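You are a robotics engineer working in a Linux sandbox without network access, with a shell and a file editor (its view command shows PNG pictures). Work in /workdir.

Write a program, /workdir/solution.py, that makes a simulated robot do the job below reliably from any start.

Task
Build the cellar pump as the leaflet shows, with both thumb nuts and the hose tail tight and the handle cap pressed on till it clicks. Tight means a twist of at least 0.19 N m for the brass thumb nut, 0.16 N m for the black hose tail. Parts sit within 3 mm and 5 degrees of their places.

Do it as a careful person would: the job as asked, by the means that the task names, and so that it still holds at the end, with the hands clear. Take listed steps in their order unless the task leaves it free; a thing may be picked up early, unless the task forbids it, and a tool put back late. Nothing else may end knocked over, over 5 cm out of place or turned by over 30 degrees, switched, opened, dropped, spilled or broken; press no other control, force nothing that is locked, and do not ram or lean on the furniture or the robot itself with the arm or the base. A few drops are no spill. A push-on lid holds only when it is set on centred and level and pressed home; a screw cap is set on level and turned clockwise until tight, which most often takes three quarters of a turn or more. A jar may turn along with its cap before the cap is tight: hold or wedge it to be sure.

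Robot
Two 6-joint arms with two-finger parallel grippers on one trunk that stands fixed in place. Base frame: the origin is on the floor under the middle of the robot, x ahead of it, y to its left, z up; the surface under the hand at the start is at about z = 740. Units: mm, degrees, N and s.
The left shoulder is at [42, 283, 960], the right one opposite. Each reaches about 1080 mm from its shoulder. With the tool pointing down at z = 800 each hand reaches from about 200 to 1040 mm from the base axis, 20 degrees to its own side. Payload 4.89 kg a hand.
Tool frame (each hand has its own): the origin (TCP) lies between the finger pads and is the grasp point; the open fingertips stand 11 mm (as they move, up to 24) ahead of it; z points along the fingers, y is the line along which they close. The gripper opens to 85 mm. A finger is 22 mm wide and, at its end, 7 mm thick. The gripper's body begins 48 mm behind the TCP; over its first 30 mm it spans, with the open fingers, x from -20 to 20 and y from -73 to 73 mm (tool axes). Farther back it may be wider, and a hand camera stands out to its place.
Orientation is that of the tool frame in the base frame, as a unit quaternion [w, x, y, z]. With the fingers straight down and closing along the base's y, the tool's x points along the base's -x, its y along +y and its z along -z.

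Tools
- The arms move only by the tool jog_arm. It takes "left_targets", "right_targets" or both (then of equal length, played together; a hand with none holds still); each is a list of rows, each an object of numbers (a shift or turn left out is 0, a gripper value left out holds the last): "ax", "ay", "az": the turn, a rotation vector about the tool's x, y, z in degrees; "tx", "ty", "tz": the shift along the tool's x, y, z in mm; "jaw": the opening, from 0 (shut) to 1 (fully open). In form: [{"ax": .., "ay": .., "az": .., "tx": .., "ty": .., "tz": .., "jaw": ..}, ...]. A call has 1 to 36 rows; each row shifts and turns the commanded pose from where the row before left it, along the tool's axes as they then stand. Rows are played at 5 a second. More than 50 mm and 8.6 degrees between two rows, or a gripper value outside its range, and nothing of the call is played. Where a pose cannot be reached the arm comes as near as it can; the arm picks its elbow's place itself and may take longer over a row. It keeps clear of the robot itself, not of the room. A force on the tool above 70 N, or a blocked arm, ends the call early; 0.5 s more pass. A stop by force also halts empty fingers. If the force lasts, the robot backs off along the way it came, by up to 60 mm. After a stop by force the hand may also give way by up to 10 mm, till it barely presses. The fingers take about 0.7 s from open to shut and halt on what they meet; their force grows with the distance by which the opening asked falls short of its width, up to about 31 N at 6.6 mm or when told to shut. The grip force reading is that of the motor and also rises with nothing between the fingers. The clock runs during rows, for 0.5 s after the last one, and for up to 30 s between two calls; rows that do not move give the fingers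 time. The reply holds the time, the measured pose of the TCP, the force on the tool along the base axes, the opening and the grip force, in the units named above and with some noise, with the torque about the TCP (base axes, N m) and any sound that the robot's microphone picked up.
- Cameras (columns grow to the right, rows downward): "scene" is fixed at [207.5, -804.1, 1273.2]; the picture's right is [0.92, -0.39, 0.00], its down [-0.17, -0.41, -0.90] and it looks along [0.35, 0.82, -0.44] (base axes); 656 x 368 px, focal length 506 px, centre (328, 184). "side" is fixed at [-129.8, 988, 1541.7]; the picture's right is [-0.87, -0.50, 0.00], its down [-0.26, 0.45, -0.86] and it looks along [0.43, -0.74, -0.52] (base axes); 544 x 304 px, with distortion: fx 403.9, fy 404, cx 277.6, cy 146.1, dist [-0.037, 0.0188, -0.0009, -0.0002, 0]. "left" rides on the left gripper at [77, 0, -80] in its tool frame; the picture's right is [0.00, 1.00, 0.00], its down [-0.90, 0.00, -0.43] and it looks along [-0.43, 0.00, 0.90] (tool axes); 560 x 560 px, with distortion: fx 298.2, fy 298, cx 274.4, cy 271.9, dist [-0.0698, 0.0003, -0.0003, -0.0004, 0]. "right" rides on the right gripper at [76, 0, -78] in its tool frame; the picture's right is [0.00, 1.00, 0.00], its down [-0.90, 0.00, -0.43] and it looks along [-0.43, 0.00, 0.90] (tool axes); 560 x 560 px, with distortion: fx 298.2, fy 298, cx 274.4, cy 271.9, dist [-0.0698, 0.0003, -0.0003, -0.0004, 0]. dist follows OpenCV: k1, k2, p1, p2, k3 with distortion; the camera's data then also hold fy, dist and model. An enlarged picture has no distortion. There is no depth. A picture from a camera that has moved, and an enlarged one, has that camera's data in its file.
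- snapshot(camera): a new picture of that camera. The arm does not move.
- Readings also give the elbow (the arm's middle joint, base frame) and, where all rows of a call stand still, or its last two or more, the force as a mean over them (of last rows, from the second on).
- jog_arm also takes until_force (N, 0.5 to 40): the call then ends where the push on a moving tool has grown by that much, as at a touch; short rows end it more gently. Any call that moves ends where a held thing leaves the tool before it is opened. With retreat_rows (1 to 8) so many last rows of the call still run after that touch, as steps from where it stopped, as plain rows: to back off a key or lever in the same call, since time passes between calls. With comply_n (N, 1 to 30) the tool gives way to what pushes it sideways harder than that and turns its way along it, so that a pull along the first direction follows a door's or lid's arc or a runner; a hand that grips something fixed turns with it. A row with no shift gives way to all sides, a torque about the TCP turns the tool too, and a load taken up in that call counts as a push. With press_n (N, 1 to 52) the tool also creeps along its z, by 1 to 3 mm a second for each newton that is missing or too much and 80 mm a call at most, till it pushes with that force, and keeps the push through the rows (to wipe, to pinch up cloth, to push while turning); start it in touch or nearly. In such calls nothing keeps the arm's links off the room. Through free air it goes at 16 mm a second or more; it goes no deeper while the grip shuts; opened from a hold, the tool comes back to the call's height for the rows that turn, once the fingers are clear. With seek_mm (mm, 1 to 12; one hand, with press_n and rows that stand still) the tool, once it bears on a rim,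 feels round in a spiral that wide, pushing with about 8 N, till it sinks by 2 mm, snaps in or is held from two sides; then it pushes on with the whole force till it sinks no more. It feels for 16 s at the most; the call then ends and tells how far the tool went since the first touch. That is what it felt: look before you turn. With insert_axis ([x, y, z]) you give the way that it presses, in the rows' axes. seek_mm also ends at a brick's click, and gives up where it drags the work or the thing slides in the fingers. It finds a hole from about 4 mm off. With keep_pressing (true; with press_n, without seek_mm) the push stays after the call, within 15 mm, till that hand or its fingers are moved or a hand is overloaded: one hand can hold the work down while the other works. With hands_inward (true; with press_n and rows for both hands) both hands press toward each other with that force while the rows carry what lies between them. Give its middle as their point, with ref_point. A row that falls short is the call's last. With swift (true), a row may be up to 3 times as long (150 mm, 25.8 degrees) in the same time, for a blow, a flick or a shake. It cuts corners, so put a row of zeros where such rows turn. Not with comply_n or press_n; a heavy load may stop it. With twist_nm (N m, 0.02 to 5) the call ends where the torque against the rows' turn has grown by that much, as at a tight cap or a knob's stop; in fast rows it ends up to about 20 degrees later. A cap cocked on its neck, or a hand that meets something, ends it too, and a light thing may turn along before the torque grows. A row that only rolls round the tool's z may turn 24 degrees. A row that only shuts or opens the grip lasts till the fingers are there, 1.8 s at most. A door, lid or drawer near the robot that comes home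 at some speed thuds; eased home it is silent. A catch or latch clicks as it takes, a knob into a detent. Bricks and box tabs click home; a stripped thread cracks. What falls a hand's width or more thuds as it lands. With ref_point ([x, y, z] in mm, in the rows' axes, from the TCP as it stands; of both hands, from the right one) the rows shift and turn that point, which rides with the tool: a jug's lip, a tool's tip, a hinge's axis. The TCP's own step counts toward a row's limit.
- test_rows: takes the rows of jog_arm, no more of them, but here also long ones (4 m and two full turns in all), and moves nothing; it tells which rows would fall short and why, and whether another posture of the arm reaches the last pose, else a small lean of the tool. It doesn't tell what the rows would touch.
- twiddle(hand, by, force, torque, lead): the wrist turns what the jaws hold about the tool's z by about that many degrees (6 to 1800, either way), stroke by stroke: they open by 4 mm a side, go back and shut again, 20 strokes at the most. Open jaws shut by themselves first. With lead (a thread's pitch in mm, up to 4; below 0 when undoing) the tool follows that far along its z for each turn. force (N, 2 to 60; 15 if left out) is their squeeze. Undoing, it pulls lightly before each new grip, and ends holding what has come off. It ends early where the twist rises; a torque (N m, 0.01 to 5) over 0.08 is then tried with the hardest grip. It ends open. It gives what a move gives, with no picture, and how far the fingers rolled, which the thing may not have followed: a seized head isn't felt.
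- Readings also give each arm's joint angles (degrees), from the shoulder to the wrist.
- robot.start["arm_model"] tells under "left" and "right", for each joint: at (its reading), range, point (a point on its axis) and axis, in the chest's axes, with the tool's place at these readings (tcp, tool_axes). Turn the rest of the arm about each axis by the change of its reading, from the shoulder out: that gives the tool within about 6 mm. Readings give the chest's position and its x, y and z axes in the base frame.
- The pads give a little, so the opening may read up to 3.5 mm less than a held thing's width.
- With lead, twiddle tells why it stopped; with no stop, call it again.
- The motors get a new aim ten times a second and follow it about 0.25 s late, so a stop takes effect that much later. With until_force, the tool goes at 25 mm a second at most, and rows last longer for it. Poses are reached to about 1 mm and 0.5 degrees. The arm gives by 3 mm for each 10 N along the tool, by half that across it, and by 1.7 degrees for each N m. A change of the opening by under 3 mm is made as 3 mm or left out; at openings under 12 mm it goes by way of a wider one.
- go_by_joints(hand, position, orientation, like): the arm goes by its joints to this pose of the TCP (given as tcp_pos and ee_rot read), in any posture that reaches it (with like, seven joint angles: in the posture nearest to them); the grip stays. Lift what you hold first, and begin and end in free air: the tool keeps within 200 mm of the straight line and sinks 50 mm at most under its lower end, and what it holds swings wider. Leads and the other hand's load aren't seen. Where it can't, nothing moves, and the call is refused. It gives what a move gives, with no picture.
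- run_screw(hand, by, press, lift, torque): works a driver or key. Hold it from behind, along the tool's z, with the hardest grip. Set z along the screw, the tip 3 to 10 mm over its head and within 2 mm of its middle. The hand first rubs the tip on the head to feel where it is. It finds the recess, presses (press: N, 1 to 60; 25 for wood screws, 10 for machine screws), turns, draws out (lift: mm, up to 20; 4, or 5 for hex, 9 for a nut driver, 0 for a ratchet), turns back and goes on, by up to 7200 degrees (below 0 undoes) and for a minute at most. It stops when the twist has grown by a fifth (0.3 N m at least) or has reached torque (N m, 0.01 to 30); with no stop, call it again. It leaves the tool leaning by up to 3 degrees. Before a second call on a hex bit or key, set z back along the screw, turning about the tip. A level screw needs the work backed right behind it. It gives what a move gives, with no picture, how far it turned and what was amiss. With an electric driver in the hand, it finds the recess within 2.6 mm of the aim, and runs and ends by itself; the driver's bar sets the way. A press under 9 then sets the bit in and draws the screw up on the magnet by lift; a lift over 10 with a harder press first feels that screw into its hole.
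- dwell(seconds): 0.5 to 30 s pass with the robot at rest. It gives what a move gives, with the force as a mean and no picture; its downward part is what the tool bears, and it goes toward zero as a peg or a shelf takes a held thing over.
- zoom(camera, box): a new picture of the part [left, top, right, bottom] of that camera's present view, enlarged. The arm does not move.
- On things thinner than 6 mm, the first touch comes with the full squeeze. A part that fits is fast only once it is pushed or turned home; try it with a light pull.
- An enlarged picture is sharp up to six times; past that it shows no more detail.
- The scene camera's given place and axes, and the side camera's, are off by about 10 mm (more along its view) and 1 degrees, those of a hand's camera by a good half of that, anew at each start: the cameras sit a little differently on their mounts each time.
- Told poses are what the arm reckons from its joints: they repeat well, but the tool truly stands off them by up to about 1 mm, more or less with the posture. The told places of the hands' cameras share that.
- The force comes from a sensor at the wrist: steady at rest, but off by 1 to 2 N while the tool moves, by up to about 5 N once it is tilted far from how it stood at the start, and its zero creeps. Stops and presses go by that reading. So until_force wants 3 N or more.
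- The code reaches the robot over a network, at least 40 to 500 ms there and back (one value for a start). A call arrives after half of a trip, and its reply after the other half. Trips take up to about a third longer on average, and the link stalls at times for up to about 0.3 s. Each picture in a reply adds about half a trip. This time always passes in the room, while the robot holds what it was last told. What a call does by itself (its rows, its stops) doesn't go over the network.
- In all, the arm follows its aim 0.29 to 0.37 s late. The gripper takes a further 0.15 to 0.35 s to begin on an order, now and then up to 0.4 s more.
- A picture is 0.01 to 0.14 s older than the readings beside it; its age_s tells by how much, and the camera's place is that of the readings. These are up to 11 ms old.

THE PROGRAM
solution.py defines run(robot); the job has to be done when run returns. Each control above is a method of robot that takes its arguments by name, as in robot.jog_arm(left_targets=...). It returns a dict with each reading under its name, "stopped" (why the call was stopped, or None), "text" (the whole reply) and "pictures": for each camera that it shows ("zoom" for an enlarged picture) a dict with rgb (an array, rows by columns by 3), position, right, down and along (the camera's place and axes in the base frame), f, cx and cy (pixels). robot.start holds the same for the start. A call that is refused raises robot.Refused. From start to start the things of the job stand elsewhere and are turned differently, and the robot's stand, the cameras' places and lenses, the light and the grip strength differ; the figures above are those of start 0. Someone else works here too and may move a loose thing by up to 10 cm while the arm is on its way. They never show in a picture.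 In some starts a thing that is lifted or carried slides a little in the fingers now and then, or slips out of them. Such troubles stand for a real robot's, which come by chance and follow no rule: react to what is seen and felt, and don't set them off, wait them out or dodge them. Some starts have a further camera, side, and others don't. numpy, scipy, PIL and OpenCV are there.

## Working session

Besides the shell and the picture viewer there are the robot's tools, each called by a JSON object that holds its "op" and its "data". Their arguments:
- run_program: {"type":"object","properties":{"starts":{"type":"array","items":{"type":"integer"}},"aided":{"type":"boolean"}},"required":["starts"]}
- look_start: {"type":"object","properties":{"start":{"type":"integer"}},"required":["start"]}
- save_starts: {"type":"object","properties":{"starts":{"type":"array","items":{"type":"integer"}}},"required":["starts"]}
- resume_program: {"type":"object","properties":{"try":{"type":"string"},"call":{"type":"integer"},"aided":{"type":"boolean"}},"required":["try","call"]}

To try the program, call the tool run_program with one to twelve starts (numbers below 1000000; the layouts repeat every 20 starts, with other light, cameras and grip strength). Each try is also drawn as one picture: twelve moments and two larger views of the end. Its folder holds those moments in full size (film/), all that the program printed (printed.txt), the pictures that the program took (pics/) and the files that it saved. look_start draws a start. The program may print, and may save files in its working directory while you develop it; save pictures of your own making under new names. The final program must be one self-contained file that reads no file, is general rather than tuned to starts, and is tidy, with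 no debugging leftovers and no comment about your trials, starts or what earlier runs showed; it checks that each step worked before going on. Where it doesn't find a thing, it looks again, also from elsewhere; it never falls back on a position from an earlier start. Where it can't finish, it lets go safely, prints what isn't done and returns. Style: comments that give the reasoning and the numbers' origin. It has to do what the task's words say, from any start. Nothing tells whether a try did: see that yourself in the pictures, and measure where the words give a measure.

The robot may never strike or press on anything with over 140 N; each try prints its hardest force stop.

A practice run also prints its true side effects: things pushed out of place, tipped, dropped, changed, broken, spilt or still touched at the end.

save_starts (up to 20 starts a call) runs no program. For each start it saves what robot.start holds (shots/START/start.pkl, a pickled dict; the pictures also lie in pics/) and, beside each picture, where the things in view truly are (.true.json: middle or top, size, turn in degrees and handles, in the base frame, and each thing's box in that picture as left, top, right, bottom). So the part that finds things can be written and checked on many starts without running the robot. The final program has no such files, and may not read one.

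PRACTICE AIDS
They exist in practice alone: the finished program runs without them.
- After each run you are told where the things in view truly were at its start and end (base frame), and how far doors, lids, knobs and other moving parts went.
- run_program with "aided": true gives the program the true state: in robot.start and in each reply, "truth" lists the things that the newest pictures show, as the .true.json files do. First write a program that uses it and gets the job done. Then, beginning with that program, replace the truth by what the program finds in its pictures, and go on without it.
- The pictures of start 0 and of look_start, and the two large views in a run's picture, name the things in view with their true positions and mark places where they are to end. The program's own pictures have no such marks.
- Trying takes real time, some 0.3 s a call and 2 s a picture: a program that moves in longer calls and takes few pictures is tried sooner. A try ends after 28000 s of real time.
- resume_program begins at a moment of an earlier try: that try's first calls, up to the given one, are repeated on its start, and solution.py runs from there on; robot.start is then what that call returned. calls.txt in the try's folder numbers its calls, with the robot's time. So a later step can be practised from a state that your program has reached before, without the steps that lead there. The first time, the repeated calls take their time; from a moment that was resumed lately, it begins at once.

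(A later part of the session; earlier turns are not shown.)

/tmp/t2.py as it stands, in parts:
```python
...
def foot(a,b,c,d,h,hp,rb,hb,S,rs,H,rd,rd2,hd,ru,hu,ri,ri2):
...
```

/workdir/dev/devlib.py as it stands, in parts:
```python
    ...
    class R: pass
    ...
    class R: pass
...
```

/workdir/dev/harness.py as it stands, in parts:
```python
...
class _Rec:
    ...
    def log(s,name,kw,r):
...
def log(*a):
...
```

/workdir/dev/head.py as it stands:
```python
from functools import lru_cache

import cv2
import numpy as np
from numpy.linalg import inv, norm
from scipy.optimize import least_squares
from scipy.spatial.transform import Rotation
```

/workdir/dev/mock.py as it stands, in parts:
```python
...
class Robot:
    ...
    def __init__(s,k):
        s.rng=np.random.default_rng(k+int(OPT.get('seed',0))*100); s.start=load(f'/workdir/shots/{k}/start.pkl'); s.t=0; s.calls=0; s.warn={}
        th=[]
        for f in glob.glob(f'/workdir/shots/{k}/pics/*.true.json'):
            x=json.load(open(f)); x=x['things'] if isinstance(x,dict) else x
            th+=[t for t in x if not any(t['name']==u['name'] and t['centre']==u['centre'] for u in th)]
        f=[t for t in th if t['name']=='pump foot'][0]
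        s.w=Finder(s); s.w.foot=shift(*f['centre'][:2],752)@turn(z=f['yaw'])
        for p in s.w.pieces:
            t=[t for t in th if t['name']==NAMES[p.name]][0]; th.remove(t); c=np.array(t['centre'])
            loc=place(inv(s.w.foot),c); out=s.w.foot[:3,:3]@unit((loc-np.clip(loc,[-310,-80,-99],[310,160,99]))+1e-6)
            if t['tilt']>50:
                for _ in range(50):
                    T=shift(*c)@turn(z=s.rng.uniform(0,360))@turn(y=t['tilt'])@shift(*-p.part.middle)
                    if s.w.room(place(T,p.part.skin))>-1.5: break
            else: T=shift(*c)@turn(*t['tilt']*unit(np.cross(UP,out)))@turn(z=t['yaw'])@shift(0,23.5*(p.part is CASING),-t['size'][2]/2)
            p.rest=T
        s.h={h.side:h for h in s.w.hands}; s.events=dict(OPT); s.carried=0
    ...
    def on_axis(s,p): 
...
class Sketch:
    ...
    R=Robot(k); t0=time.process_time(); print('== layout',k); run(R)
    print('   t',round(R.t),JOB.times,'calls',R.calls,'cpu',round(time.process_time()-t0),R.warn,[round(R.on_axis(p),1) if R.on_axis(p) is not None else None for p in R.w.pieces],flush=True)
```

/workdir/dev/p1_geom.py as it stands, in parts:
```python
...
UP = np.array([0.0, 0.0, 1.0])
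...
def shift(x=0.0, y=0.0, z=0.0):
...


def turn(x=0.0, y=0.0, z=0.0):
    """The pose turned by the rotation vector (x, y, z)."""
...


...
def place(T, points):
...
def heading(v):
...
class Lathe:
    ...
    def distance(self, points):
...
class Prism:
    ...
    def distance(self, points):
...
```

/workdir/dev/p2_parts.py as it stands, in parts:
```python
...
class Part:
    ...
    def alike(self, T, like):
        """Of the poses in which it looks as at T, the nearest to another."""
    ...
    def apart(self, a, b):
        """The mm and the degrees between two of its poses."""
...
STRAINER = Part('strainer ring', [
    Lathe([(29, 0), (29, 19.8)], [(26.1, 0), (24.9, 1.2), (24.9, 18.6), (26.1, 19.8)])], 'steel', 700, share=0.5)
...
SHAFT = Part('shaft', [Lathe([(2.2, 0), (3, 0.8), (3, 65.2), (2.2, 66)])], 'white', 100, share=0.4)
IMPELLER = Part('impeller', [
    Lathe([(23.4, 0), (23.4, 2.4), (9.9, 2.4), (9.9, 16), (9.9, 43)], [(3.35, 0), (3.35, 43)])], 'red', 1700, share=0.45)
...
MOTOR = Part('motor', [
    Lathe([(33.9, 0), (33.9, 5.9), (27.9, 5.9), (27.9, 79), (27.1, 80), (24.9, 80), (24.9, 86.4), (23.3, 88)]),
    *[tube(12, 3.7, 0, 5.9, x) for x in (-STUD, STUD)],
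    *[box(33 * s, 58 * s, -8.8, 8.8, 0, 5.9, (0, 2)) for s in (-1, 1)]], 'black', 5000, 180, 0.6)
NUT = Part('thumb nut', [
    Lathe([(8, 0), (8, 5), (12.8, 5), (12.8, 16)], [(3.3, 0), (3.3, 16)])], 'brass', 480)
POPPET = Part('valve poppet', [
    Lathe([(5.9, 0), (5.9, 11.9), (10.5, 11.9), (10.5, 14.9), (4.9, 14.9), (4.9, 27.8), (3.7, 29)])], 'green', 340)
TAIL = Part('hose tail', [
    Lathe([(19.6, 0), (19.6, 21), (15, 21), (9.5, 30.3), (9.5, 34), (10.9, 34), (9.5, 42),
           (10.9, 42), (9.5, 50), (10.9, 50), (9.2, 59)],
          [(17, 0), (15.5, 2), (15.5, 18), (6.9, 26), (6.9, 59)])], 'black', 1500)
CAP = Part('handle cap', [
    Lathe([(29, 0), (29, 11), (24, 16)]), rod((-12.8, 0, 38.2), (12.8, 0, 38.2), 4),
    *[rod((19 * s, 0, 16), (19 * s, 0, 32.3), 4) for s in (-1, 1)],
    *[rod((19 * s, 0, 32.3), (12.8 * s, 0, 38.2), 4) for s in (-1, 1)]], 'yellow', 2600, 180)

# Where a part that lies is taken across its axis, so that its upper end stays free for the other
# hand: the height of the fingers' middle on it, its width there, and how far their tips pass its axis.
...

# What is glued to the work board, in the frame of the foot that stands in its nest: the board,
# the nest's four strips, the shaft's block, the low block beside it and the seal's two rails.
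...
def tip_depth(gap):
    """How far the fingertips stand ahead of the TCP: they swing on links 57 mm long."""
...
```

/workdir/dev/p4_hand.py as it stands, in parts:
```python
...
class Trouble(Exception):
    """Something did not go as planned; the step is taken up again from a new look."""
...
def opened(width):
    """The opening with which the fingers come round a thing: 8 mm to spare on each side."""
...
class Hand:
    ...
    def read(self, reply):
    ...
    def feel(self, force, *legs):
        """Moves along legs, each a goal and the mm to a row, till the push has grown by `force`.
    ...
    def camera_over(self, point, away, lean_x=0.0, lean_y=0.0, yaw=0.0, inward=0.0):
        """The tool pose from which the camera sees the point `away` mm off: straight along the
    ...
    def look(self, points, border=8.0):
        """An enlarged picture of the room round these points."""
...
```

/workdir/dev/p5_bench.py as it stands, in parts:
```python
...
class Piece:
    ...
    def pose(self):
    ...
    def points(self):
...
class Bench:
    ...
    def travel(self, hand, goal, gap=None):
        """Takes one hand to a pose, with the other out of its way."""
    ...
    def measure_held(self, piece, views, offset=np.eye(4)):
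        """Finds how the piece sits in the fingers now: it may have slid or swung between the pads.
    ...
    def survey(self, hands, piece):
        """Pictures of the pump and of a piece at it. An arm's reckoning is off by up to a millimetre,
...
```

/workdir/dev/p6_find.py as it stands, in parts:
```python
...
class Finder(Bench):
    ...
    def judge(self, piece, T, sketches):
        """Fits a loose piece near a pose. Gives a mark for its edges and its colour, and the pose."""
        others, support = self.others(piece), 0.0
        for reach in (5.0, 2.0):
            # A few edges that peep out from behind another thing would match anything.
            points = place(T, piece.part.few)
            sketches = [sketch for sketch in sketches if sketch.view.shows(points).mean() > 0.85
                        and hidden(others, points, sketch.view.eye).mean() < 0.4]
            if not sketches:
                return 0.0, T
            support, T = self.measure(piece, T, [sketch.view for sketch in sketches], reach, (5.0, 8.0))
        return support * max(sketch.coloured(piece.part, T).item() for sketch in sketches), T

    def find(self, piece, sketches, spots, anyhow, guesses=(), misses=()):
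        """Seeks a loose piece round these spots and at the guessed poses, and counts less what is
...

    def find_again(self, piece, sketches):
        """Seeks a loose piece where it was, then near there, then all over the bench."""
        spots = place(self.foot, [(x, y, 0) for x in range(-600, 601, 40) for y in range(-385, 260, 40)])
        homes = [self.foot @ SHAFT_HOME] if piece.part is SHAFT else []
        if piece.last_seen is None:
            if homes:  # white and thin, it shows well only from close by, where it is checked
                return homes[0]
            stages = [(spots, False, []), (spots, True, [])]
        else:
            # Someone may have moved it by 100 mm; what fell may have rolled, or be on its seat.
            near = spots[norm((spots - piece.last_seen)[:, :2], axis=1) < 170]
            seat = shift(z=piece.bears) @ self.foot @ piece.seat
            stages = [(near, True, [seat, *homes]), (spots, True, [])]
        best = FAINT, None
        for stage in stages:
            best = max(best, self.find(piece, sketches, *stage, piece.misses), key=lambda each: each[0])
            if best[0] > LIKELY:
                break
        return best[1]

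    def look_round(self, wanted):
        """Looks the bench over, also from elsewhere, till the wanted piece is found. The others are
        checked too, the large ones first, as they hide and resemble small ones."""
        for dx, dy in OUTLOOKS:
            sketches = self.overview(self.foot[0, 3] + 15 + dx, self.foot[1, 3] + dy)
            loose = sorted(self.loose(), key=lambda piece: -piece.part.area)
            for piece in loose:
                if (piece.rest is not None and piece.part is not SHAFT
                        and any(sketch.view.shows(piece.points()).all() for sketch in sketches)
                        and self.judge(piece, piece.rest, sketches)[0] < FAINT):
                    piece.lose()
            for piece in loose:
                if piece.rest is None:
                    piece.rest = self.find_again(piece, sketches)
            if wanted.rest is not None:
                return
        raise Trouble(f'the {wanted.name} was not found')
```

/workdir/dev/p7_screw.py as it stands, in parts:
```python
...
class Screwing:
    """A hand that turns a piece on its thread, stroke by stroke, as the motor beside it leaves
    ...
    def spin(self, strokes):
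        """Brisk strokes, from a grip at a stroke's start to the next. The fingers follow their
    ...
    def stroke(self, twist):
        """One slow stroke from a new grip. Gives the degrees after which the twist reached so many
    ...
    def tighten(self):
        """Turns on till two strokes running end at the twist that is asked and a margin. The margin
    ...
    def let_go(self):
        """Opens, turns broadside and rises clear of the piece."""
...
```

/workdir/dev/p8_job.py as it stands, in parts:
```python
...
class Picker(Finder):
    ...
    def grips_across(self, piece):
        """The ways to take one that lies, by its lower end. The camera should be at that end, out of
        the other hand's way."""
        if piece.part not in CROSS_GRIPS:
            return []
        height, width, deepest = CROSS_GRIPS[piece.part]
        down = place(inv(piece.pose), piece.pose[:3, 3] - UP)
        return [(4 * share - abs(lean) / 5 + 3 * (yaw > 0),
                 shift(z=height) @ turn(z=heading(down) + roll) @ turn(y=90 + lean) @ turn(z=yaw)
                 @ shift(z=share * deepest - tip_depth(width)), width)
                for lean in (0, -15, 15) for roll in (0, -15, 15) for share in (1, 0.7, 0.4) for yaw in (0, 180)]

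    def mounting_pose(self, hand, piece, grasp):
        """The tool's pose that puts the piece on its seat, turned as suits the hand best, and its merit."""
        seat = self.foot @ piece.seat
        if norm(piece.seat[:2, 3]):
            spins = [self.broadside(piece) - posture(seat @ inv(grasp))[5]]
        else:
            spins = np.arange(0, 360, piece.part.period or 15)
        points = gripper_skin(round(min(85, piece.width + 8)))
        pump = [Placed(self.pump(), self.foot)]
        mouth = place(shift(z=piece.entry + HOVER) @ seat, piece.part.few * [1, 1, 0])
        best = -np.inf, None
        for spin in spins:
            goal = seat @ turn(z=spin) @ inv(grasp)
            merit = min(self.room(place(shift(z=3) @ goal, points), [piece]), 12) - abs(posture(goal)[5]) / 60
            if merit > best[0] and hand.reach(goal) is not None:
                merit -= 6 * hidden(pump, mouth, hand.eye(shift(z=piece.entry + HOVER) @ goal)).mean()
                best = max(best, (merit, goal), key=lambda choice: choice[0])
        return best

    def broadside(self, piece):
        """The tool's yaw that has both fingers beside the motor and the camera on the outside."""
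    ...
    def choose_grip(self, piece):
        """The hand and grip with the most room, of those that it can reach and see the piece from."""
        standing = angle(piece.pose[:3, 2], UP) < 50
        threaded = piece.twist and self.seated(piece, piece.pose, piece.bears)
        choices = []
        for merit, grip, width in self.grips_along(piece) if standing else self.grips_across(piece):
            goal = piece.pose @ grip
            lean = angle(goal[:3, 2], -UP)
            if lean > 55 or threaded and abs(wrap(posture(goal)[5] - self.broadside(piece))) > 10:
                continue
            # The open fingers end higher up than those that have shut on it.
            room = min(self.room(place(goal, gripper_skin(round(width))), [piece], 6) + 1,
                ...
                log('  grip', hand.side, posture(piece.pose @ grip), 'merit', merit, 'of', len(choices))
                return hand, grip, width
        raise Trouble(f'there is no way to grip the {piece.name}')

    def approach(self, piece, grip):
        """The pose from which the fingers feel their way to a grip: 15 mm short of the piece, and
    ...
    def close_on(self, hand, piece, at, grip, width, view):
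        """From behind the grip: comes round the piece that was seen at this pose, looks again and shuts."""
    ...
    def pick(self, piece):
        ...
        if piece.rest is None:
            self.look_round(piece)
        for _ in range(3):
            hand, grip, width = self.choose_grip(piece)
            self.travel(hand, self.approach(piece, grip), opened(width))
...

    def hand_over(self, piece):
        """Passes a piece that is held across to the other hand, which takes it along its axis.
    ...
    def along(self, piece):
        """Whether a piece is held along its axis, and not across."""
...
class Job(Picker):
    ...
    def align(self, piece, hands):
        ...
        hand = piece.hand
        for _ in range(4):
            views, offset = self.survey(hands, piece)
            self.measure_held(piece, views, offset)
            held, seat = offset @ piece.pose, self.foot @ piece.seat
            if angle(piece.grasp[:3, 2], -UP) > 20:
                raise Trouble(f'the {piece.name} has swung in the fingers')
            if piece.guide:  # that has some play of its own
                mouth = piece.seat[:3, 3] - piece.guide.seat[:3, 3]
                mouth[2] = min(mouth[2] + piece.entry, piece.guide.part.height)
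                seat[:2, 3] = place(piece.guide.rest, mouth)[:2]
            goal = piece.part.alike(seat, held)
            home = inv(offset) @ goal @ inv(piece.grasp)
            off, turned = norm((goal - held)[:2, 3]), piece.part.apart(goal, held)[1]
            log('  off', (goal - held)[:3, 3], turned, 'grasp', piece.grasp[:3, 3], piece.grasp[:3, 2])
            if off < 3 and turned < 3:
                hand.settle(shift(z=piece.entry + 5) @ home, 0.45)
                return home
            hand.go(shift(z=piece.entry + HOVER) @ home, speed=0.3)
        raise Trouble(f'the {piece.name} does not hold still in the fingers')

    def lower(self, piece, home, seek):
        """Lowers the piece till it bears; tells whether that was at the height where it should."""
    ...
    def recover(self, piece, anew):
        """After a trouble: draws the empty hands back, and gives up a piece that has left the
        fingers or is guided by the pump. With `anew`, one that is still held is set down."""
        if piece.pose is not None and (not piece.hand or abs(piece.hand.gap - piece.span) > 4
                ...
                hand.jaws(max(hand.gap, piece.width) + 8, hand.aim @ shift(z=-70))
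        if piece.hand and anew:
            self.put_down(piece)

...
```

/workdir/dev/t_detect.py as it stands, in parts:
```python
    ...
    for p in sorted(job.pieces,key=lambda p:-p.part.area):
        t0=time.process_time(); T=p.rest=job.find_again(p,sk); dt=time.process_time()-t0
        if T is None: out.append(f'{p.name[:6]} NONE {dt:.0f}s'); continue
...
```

View /tmp/v.png

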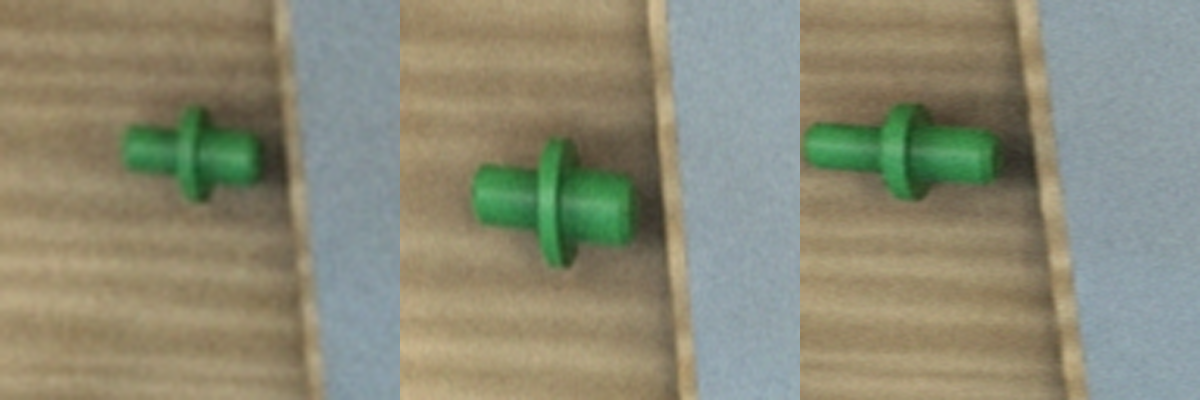

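```bash
cd /workdir/dev; python3 - <<'E'
s=open('p2_parts.py').read()
a=s.index("# Where a part that lies"); b=s.index("# What is glued")
s=s[:a]+'''# Where a part that lies is taken across its axis: the height of the fingers' middle on it, its width
# there, and how far their tips pass its axis. The first leave its upper end free for the other hand.
CROSS_GRIPS = {TAIL: [(10, 38.5, 10), (19, 38.5, 10)], POPPET: [(-2, 11.8, 6), (6, 21, 6), (13.4, 21, 6)],
               SHAFT: [(16, 6, 2.5), (33, 6, 2.5)], IMPELLER: [(1, 46.8, 10)], STRAINER: [(-4, 58, 10), (10, 58, 10)],
               NUT: [(-7, 16, 7), (10, 25.6, 7)], MOTOR: [(26, 55.8, 10)], CAP: [(0, 58, 10)]}

'''+s[b:]
open('p2_parts.py','w').write(s)

s=open('p8_job.py').read()
a=s.index("        if piece.part not in CROSS_GRIPS:"); b=s.index("    def mounting_pose")
s=s[:a]+'''        down = place(inv(piece.pose), piece.pose[:3, 3] - UP)
        return [(4 * share - abs(lean) / 5 + 3 * (yaw > 0) - 7 * rank,
                 shift(z=height) @ turn(z=heading(down) + roll) @ turn(y=90 + lean) @ turn(z=yaw)
                 @ shift(z=share * deepest - tip_depth(width)), width)
                for rank, (height, width, deepest) in enumerate(CROSS_GRIPS.get(piece.part, ()))
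                for lean in (0, -15, 15) for roll in (0, -15, 15) for share in (1, 0.7, 0.4) for yaw in (0, 180)]

'''+s[b:]
s=s.replace('''"""The hand and grip with the most room, of those that it can reach and see the piece from."""''','''"""The hand, grip and width with the most room, of those that it can reach and see the piece
        from. None if there are none."""''')
s=s.replace('''                return hand, grip, width
        raise Trouble(f'there is no way to grip the {piece.name}')
''','''                return hand, grip, width
        return None
''')
a=s.index("        for _ in range(3):\n            hand, grip, width = self.choose_grip"); b=s.index("    def hand_over")
s=s[:a]+'''        for _ in range(4):
            choice, middle = self.choose_grip(piece), place(piece.rest, piece.part.middle)
            if choice:
                hand, grip, width = choice
                self.travel(hand, self.approach(piece, grip), opened(width))
            else:  # from afar it may have been mistaken
                hand = self.hands[int(middle[1] > self.foot[1, 3])]
                self.travel(hand, hand.camera_over(middle, 260), 85)
            sketch = Sketch(hand.look(piece.points(), 25), hand)
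            spots = np.array([[*middle[:2], piece.points()[:, 2].min()]])
            mark, T = self.find(piece, [sketch], spots, piece.last_seen is not None, [piece.rest])
            if mark < LIKELY:
                piece.misses.append(middle)
                raise Trouble(f'the {piece.name} is not where it was')
            off, turned = piece.part.apart(T, piece.rest)
            piece.rest = piece.part.alike(T, piece.rest)
            if choice and off < 6 and turned < 8:
                return self.close_on(hand, piece, piece.rest, grip, width, sketch.view)
        raise Trouble(f'no grip on the {piece.name} was found')

'''+s[b:]
s=s.replace('''        if piece.hand and anew:
''','''        if piece.hand and (anew or not self.along(piece)):
''').replace("With `anew`, one that is still held is set down.","One that is held across, or with `anew` any, is set down.")
open('p8_job.py','w').write(s)

s=open('p6_find.py').read()
s=s.replace('''        return support * max(sketch.coloured''','''        if (distance(others, place(T, piece.part.few)) < -3).mean() > 0.1:  # then it is that other thing
            return 0.0, T
        return support * max(sketch.coloured''')
s=s.replace('''    def find_again(self, piece, sketches):
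        """Seeks a loose piece where it was, then near there, then all over the bench."""''','''    def find_again(self, piece, sketches, thorough):
        """Seeks a loose piece near where it was, or as laid out; if thorough, then anyhow all over the bench."""''')
s=s.replace("        for stage in stages:\n","        for stage in stages[:1 + thorough]:\n")
s=s.replace("piece.rest = self.find_again(piece, sketches)","piece.rest = self.find_again(piece, sketches, piece is wanted)")
open('p6_find.py','w').write(s)
s=open('t_detect.py').read().replace("job.find_again(p,sk)","job.find_again(p,sk,False)"); open('t_detect.py','w').write(s)
s=open('mock.py').read()
s=s.replace("T=shift(*c)@turn(z=s.rng.uniform(0,360))@turn(y=t['tilt'])","T=shift(*c)@turn(z=-95 if p.part is POPPET else s.rng.uniform(0,360))@turn(y=t['tilt'])").replace("[round(R.on_axis(p),1) if","[float(round(R.on_axis(p),1)) if")
open('mock.py','w').write(s)
E
(timeout 570 python3 mock.py 10,1,2,4,5,6,7,8,9,12 > /tmp/m1.txt 2>&1 &) ; timeout 570 python3 mock.py 13,14,15,16,17,18,19; sleep 45; cat /tmp/m1.txt
```

```text
== layout 13
The pump is built.
   t 591 [34, 27, 27, 27, 23, 25, 78, 90, 36, 23, 107, 25] calls 164 cpu 15 {'grip': (0.6, 191), 'bones/10': (30.3, 152), 'gripF': (8.3, 541), 'load': (23.2, 494), 'hands': (10.6, 482)} [0.0, 0.0, 0.0, 0.0, 1.0, 0.0, 0.0, 0.0, 0.0, -0.0, 0.0]
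== layout 14
The pump is built.
   t 590 [34, 27, 27, 27, 26, 25, 79, 98, 33, 23, 98, 25] calls 168 cpu 15 {'grip': (0.6, 193), 'bones/10': (30.2, 151), 'gripF': (8.2, 548), 'load': (23.5, 498), 'hands': (10.4, 486)} [0.0, 0.0, 0.0, 0.0, 1.0, 0.0, 0.0, 0.0, 0.0, 0.0, 0.0]
== layout 15
The pump is built.
   t 593 [34, 27, 28, 27, 26, 25, 77, 90, 36, 23, 104, 28] calls 165 cpu 15 {'grip': (0.5, 193), 'bones/10': (30.3, 151), 'gripF': (8.4, 540), 'load': (23.5, 493), 'hands': (10.4, 481)} [0.0, 0.0, 0.0, 0.0, 1.0, 0.0, -0.0, 0.0, 0.0, 0.0, 0.0]
== layout 16
The pump is built.
   t 590 [35, 28, 28, 27, 27, 25, 82, 91, 28, 23, 103, 27] calls 165 cpu 15 {'grip': (0.8, 196), 'bones/10': (30.2, 154), 'gripF': (8.4, 539), 'load': (23.5, 492), 'hands': (10.6, 479)} [0.0, 0.0, 0.0, 0.0, 1.0, 0.0, 0.0, 0.0, 0.0, -0.0, 0.0]
== layout 17
The pump is built.
   t 599 [34, 27, 28, 27, 26, 25, 82, 104, 27, 23, 104, 26] calls 167 cpu 15 {'grip': (2.6, 193), 'bones/10': (30.4, 152), 'gripF': (8.4, 548), 'load': (22.9, 501), 'hands': (10.5, 491)} [0.0, 0.0, 0.0, 0.0, 1.0, 0.0, 0.0, -0.0, 0.0, -0.0, 0.0]
== layout 18
The pump is built.
   t 589 [34, 27, 28, 26, 26, 25, 78, 93, 33, 23, 102, 25] calls 165 cpu 14 {'grip': (0.4, 194), 'bones/10': (30.0, 153), 'gripF': (8.3, 539), 'load': (23.3, 492), 'hands': (10.4, 480)} [0.0, 0.0, 0.0, 0.0, 1.0, 0.0, 0.0, 0.0, 0.0, 0.0, 0.0]
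== layout 19
The pump is built.
   t 593 [34, 27, 27, 27, 26, 25, 76, 90, 42, 23, 101, 26] calls 165 cpu 14 {'grip': (0.6, 194), 'bones/10': (30.1, 152), 'gripF': (8.3, 550), 'load': (23.3, 501), 'hands': (10.2, 489)} [0.0, 0.0, 0.0, 0.0, 1.0, 0.0, 0.0, 0.0, 0.0, 0.0, 0.0]
== layout 10
With the valve poppet: the valve poppet cannot be handed over.
The pump is built.
   t 651 [36, 28, 28, 27, 26, 25, 81, 97, 27, 79, 104, 27] calls 182 cpu 18 {'grip': (0.8, 196), 'bones/10': (30.4, 155), 'gripF': (8.1, 608), 'load': (20.6, 510), 'hands': (8.1, 500)} [0.0, 0.0, 0.0, 0.0, 1.0, 0.0, 0.0, 0.0, 0.0, 0.0, 0.0]
== layout 1
The pump is built.
   t 595 [34, 28, 27, 27, 26, 25, 80, 104, 33, 23, 96, 26] calls 167 cpu 15 {'grip': (0.6, 193), 'bones/10': (30.8, 152), 'gripF': (8.2, 553), 'load': (23.4, 504), 'hands': (10.5, 492)} [0.0, 0.0, 0.0, 0.0, 1.0, 0.0, 0.0, 0.0, 0.0, 0.0, 0.0]
== layout 2
The pump is built.
   t 587 [33, 28, 28, 26, 26, 25, 80, 91, 35, 23, 99, 25] calls 163 cpu 15 {'grip': (0.6, 194), 'bones/10': (30.4, 153), 'gripF': (8.3, 545), 'load': (23.3, 496), 'hands': (10.4, 484)} [0.0, 0.0, 0.0, 0.0, 1.0, 0.0, 0.0, 0.0, 0.0, 0.0, 0.0]
== layout 4
The pump is built.
   t 595 [34, 27, 27, 26, 27, 25, 80, 92, 36, 23, 103, 27] calls 167 cpu 16 {'grip': (0.6, 193), 'bones/10': (30.2, 152), 'gripF': (8.3, 542), 'load': (23.4, 495), 'hands': (10.4, 483)} [0.0, 0.0, 0.0, 0.0, 1.0, 0.0, 0.0, 0.0, 0.0, 0.0, 0.0]
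== layout 5
The pump is built.
   t 589 [35, 27, 27, 27, 23, 25, 83, 97, 25, 23, 104, 26] calls 164 cpu 15 {'grip': (2.7, 191), 'bones/10': (30.2, 152), 'gripF': (8.4, 538), 'load': (23.6, 491), 'hands': (11.1, 479)} [0.0, 0.0, 0.0, 0.0, 1.0, 0.0, 0.0, 0.0, 0.0, 0.0, 0.0]
== layout 6
The pump is built.
   t 604 [34, 27, 27, 27, 27, 25, 84, 100, 34, 23, 103, 27] calls 171 cpu 14 {'grip': (0.6, 193), 'bones/10': (30.4, 151), 'gripF': (8.4, 552), 'load': (14.2, 252), 'hands': (10.5, 493)} [0.0, 0.0, 0.0, 0.0, 1.0, 0.0, 0.0, 0.0, 0.0, 0.0, 0.0]
== layout 7
The pump is built.
   t 598 [34, 27, 27, 27, 26, 25, 88, 100, 25, 23, 103, 26] calls 167 cpu 15 {'grip': (0.6, 192), 'bones/10': (30.3, 151), 'gripF': (7.4, 242), 'load': (23.3, 500), 'hands': (10.3, 487)} [0.0, 0.0, 0.0, 0.0, 1.0, 0.0, 0.0, 0.0, 0.0, 0.0, 0.0]
== layout 8
The pump is built.
   t 594 [34, 27, 27, 27, 26, 25, 77, 97, 36, 23, 102, 27] calls 167 cpu 15 {'grip': (0.6, 192), 'bones/10': (30.8, 151), 'gripF': (8.5, 543), 'load': (23.3, 496), 'hands': (10.4, 484)} [0.0, 0.0, 0.0, 0.0, 1.0, 0.0, 0.0, 0.0, 0.0, 0.0, 0.0]
== layout 9
The pump is built.
   t 592 [34, 27, 27, 26, 26, 25, 81, 97, 27, 23, 107, 25] calls 165 cpu 15 {'grip': (0.6, 192), 'bones/10': (30.6, 151), 'gripF': (8.3, 543), 'load': (23.6, 496), 'hands': (10.5, 483)} [0.0, 0.0, 0.0, 0.0, 1.0, 0.0, -0.0, 0.0, 0.0, -0.0, 0.0]
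```

```bash
cd /workdir/dev; cat > y_test.py <<'E'
NAMES={'strainer ring':'slotted strainer ring','casing':'yellow pump casing','shaft':'white ceramic shaft','impeller':'red impeller','sealing ring':'blue sealing ring','motor':'pump motor','thumb nut':'brass thumb nut','valve poppet':'green valve poppet','hose tail':'black hose tail','handle cap':'yellow handle cap'}
def things(r):
    t=r.get('truth',[]); return t['things'] if isinstance(t,dict) else t
def show(robot,name):
    for t in things(robot.last):
        if t['name']==NAMES.get(name,name): log('   TRUTH',{k:v for k,v in t.items() if k not in('box','size')})
_Job=Job
class Job(_Job):
    def __init__(s,robot):
        _Job.__init__(s,robot)
        c=[t for t in things(robot.start) if t['name']=='pump foot'][0]['centre']
        s.kind={560:'cap',610:'tail',710:'strip',660:'nuts'}[round(c[0])]
        s.steps=[s.steps[i] for i in {'cap':(0,1,2,3,4,5,11),'tail':(1,9,10),'strip':(1,9,10,5,11),'nuts':(1,4,5,6,7,8)}[s.kind]]
        if s.kind=='strip':
            for p in s.steps[3:]: p.seat=shift(z=-3)@p.seat
        log(s.kind,c)
    def lower(s,piece,home,seek):
        if piece.part not in (POPPET,TAIL,CAP): return _Job.lower(s,piece,home,seek)
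        hand=piece.hand
        for f in (6,9):
            t=hand.feel(f,(shift(z=home[2,3]-12-hand.aim[2,3])@hand.aim,2)); log('  EXP lowered',f,t,hand.tool[:3,3]-home[:3,3],hand.force,hand.torque)
        views,offset=s.survey([hand],piece); s.measure_held(piece,views,offset); show(s.robot,piece.name)
        log('  EXP at',(inv(s.foot)@offset@piece.pose)[:3,3])
        return True
    def seated(s,piece,T,higher=0.0):
        if piece.part in (POPPET,TAIL,CAP): return _Job.seated(s,piece,shift(z=10)@T,higher+25)
        return _Job.seated(s,piece,T,higher)
    def check(s,piece,hands):
        T=piece.pose
        if piece.part in (POPPET,TAIL,CAP): piece.seat[2,3]=(inv(s.foot)@T)[2,3]
        try: _Job.check(s,piece,hands)
        finally: show(s.robot,piece.name)
    def screw_on(s,piece,fresh,tight):
        if piece.part is not TAIL: return _Job.screw_on(s,piece,fresh,tight)
        hand=piece.hand; w=Screwing(piece,s.broadside(piece),25)
        def look():
            piece.grasp=inv(hand.tool)@shift(*w.base); s.measure_held(piece,[hand.look(piece.points())]); show(s.robot,piece.name)
            w.base[2]=piece.pose[2,3]; log('  EXP z',w.base[2]-s.foot[2,3]); return w.base[2]
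        z=look()
        for i in range(22):
            w.spin(3); z0,z=z,look()
            if i>2 and z0-z<0.2: break
        w.home=w.base[2]; w.tighten(); look()
        if s.kind=='strip':
            for tw in (0.3,0.36,0.43,0.5,0.6): w.stroke(tw); look()
        w.let_go()
        piece.grasp=inv(hand.tool)@shift(*w.base)
    def press(s,piece):
        try: _Job.press(s,piece)
        except Trouble as e: log('EXP',e)
        views,offset=s.survey([piece.hand],piece); s.measure_held(piece,views,offset); show(s.robot,piece.name)
ATTEMPTS=3
E
python3 build.py; grep -n "piece.hand, piece.rest = None" p8_job.py
```

```text
1867 lines
271:        piece.hand, piece.rest = None, piece.part.alike(self.foot @ piece.seat, piece.pose)
```

{"op": "run_program", "data": {"starts": [0,10,19,3], "aided": true}}

```text
start 0: the program ran to its end; ended at 202 s after 83 calls; force stops 0; side effects: none; picture: runs/016_start0/film.png
truly, at the start (base frame, mm): slotted strainer ring middle [471.0, 187.0, 762.0], turned -179.0 degrees; yellow pump casing middle [634.0, 310.0, 774.0], turned 156.0 degrees; white ceramic shaft middle [495.0, -145.0, 785.0], turned -90.0 degrees; red impeller middle [580.0, -155.0, 773.0], turned -90.0 degrees; blue sealing ring middle [693.0, 155.0, 765.0], turned -90.0 degrees; pump motor middle [737.0, -294.0, 796.0], turned 172.0 degrees; green valve poppet middle [399.0, -223.0, 754.0], turned 175.0 degrees; brass thumb nut middle [662.0, 6.0, 760.0], turned 21.0 degrees; brass thumb nut middle [603.0, -215.0, 760.0], turned 173.0 degrees; black hose tail middle [489.0, -302.0, 769.0], turned -154.0 degrees; yellow handle cap middle [695.0, -110.0, 774.0], turned -90.0 degrees; pump foot middle [560.0, 5.0, 791.0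], turned -90.0 degrees; pump work board middle [600.0, 5.0, 759.0], turned -90.0 degrees; pump leaflet middle [872.0, 5.0, 873.0], turned -90.0 degrees
truly, at the end (base frame, mm): slotted strainer ring middle [471.0, 187.0, 762.0], turned -179.0 degrees; yellow pump casing middle [634.0, 310.0, 774.0], turned 156.0 degrees; white ceramic shaft middle [495.0, -145.0, 785.0], turned -90.0 degrees; red impeller middle [580.0, -155.0, 773.0], turned -90.0 degrees; blue sealing ring middle [693.0, 155.0, 765.0], turned -90.0 degrees; pump motor middle [737.0, -294.0, 796.0], turned 172.0 degrees; green valve poppet middle [399.0, -223.0, 754.0], turned 175.0 degrees; brass thumb nut middle [662.0, 6.0, 760.0], turned 21.0 degrees; brass thumb nut middle [603.0, -215.0, 760.0], turned 173.0 degrees; black hose tail middle [490.0, -305.0, 769.0], turned -110.0 degrees; yellow handle cap middle [695.0, -110.0, 774.0], turned -90.0 degrees
With the strainer ring: the strainer ring is not where it was.
With the strainer ring: no grip on the strainer ring was found.
With the strainer ring: no grip on the strainer ring was found.
Stopped, as the strainer ring failed 3 times. Not done: strainer ring, casing, shaft, impeller, sealing ring, motor, thumb nut, thumb nut, valve poppet, hose tail, handle cap
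sim 202 cpu 90 calls 83

start 10: the program ran to its end; ended at 325 s after 135 calls; force stops 0; side effects: none; picture: runs/016_start10/film.png
truly, at the start (base frame, mm): slotted strainer ring middle [486.0, 163.0, 761.0], turned 13.0 degrees; yellow pump casing middle [649.0, 297.0, 774.0], turned 55.0 degrees; white ceramic shaft middle [545.0, -145.0, 785.0], turned -90.0 degrees; red impeller middle [615.0, -168.0, 773.0], turned -166.0 degrees; blue sealing ring middle [743.0, 155.0, 765.0], turned -90.0 degrees; pump motor middle [722.0, -314.0, 796.0], turned -105.0 degrees; green valve poppet middle [567.0, -365.0, 750.0], turned -5.0 degrees; brass thumb nut middle [720.0, 93.0, 760.0], turned -74.0 degrees; brass thumb nut middle [786.0, 64.0, 760.0], turned -115.0 degrees; black hose tail middle [481.0, -153.0, 762.0], turned 149.0 degrees; yellow handle cap middle [717.0, -68.0, 774.0], turned 87.0 degrees; pump foot middle [610.0, 5.0, 791.0], turned -90.0 degrees; pump work board middle [650.0, 5.0, 759.0], turned -90.0 degrees; pump leaflet middle [922.0, 5.0, 873.0], turned -90.0 degrees
truly, at the end (base frame, mm): slotted strainer ring middle [486.0, 163.0, 761.0], turned 13.0 degrees; yellow pump casing middle [586.0, 5.0, 803.0], turned -90.0 degrees; white ceramic shaft middle [545.0, -145.0, 785.0], turned -90.0 degrees; red impeller middle [615.0, -168.0, 773.0], turned -166.0 degrees; blue sealing ring middle [743.0, 155.0, 765.0], turned -90.0 degrees; pump motor middle [722.0, -314.0, 796.0], turned -105.0 degrees; green valve poppet middle [540.0, 5.0, 824.0], turned 169.0 degrees; brass thumb nut middle [720.0, 93.0, 760.0], turned -74.0 degrees; brass thumb nut middle [786.0, 64.0, 760.0], turned -115.0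 degrees; black hose tail middle [482.0, -150.0, 761.0], turned 85.0 degrees; yellow handle cap middle [717.0, -68.0, 774.0], turned 87.0 degrees
With the valve poppet: the valve poppet cannot be handed over.
With the valve poppet: the valve poppet is not on its seat.
With the valve poppet: the valve poppet is not where it was.
Stopped, as the valve poppet failed 3 times. Not done: strainer ring, shaft, impeller, sealing ring, motor, thumb nut, thumb nut, valve poppet, hose tail, handle cap
sim 325 cpu 75 calls 135

start 19: the program ran to its end; ended at 288 s after 130 calls; force stops 0; side effects: none; picture: runs/016_start19/film.png
truly, at the start (base frame, mm): slotted strainer ring middle [598.0, 178.0, 762.0], turned -59.0 degrees; yellow pump casing middle [727.0, 362.0, 773.0], turned -129.0 degrees; white ceramic shaft middle [645.0, -145.0, 785.0], turned -90.0 degrees; red impeller middle [730.0, -155.0, 773.0], turned -90.0 degrees; blue sealing ring middle [843.0, 155.0, 765.0], turned -90.0 degrees; pump motor middle [786.0, -311.0, 796.0], turned 57.0 degrees; green valve poppet middle [546.0, -195.0, 754.0], turned 65.0 degrees; brass thumb nut middle [803.0, 5.0, 760.0], turned 9.0 degrees; brass thumb nut middle [824.0, -191.0, 760.0], turned 156.0 degrees; black hose tail middle [573.0, -305.0, 761.0], turned 68.0 degrees; yellow handle cap middle [828.0, -118.0, 774.0], turned -173.0 degrees; pump foot middle [710.0, 5.0, 791.0], turned -90.0 degrees; pump work board middle [750.0, 5.0, 759.0], turned -90.0 degrees
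truly, at the end (base frame, mm): slotted strainer ring middle [598.0, 178.0, 762.0], turned -59.0 degrees; yellow pump casing middle [686.0, 5.0, 803.0], turned -90.0 degrees; white ceramic shaft middle [645.0, -145.0, 785.0], turned -90.0 degrees; red impeller middle [730.0, -155.0, 773.0], turned -90.0 degrees; blue sealing ring middle [843.0, 155.0, 765.0], turned -90.0 degrees; pump motor middle [786.0, -311.0, 796.0], turned 57.0 degrees; green valve poppet middle [640.0, 5.0, 824.0], turned 65.0 degrees; brass thumb nut middle [803.0, 5.0, 760.0], turned 9.0 degrees; brass thumb nut middle [824.0, -191.0, 760.0], turned 156.0 degrees; black hose tail middle [573.0, -304.0, 761.0], turned 62.0 degrees; yellow handle cap middle [828.0, -118.0, 774.0], turned -173.0 degrees
With the casing: an arm was stopped: stopped in row 5 (left hand): the held thing left the tool; the commanded pose is now the measured one.
With the valve poppet: the valve poppet is not on its seat.
With the valve poppet: the valve poppet is not where it was.
With the valve poppet: the valve poppet is not where it was.
Stopped, as the valve poppet failed 3 times. Not done: strainer ring, shaft, impeller, sealing ring, motor, thumb nut, thumb nut, valve poppet, hose tail, handle cap
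sim 288 cpu 92 calls 130

start 3: the program ran to its end; ended at 871 s after 295 calls; force stops 0; side effects: none; picture: runs/016_start3/film.png
truly, at the start (base frame, mm): slotted strainer ring middle [558.0, 188.0, 762.0], turned 51.0 degrees; yellow pump casing middle [729.0, 336.0, 774.0], turned 1.0 degrees; white ceramic shaft middle [595.0, -145.0, 785.0], turned -90.0 degrees; red impeller middle [806.0, -199.0, 773.0], turned 83.0 degrees; blue sealing ring middle [793.0, 155.0, 765.0], turned -90.0 degrees; pump motor middle [739.0, -364.0, 794.0], turned -74.0 degrees; green valve poppet middle [553.0, -254.0, 766.0], turned -70.0 degrees; brass thumb nut middle [691.0, 228.0, 760.0], turned 89.0 degrees; brass thumb nut middle [732.0, 138.0, 760.0], turned 172.0 degrees; black hose tail middle [496.0, -134.0, 757.0], turned 154.0 degrees; yellow handle cap middle [795.0, -110.0, 774.0], turned -90.0 degrees; pump foot middle [660.0, 5.0, 791.0], turned -90.0 degrees; pump work board middle [700.0, 5.0, 759.0], turned -90.0 degrees; pump leaflet middle [974.0, -15.0, 873.0], turned -90.0 degrees
truly, at the end (base frame, mm): slotted strainer ring middle [558.0, 188.0, 762.0], turned 51.0 degrees; yellow pump casing middle [636.0, 5.0, 804.0], turned -91.0 degrees; white ceramic shaft middle [595.0, -145.0, 785.0], turned -90.0 degrees; red impeller middle [806.0, -199.0, 773.0], turned 83.0 degrees; blue sealing ring middle [660.0, 4.0, 805.0], turned -91.0 degrees; pump motor middle [660.0, 4.0, 853.0], turned -91.0 degrees; green valve poppet middle [553.0, -254.0, 766.0], turned -70.0 degrees; brass thumb nut middle [660.0, 71.0, 825.0], turned 140.0 degrees; brass thumb nut middle [659.0, -61.0, 822.0], turned -95.0 degrees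; black hose tail middle [496.0, -134.0, 757.0], turned 154.0 degrees; yellow handle cap middle [795.0, -110.0, 774.0], turned -90.0 degrees
With the sealing ring: the sealing ring is not seen in the fingers.
With the sealing ring: the sealing ring is not seen in the fingers.
With the thumb nut: the thumb nut is not where it was.
With the thumb nut: the thumb nut is not on its seat.
With the thumb nut: no grip on the thumb nut was found.
The pump is built.
sim 871 cpu 125 calls 295
```

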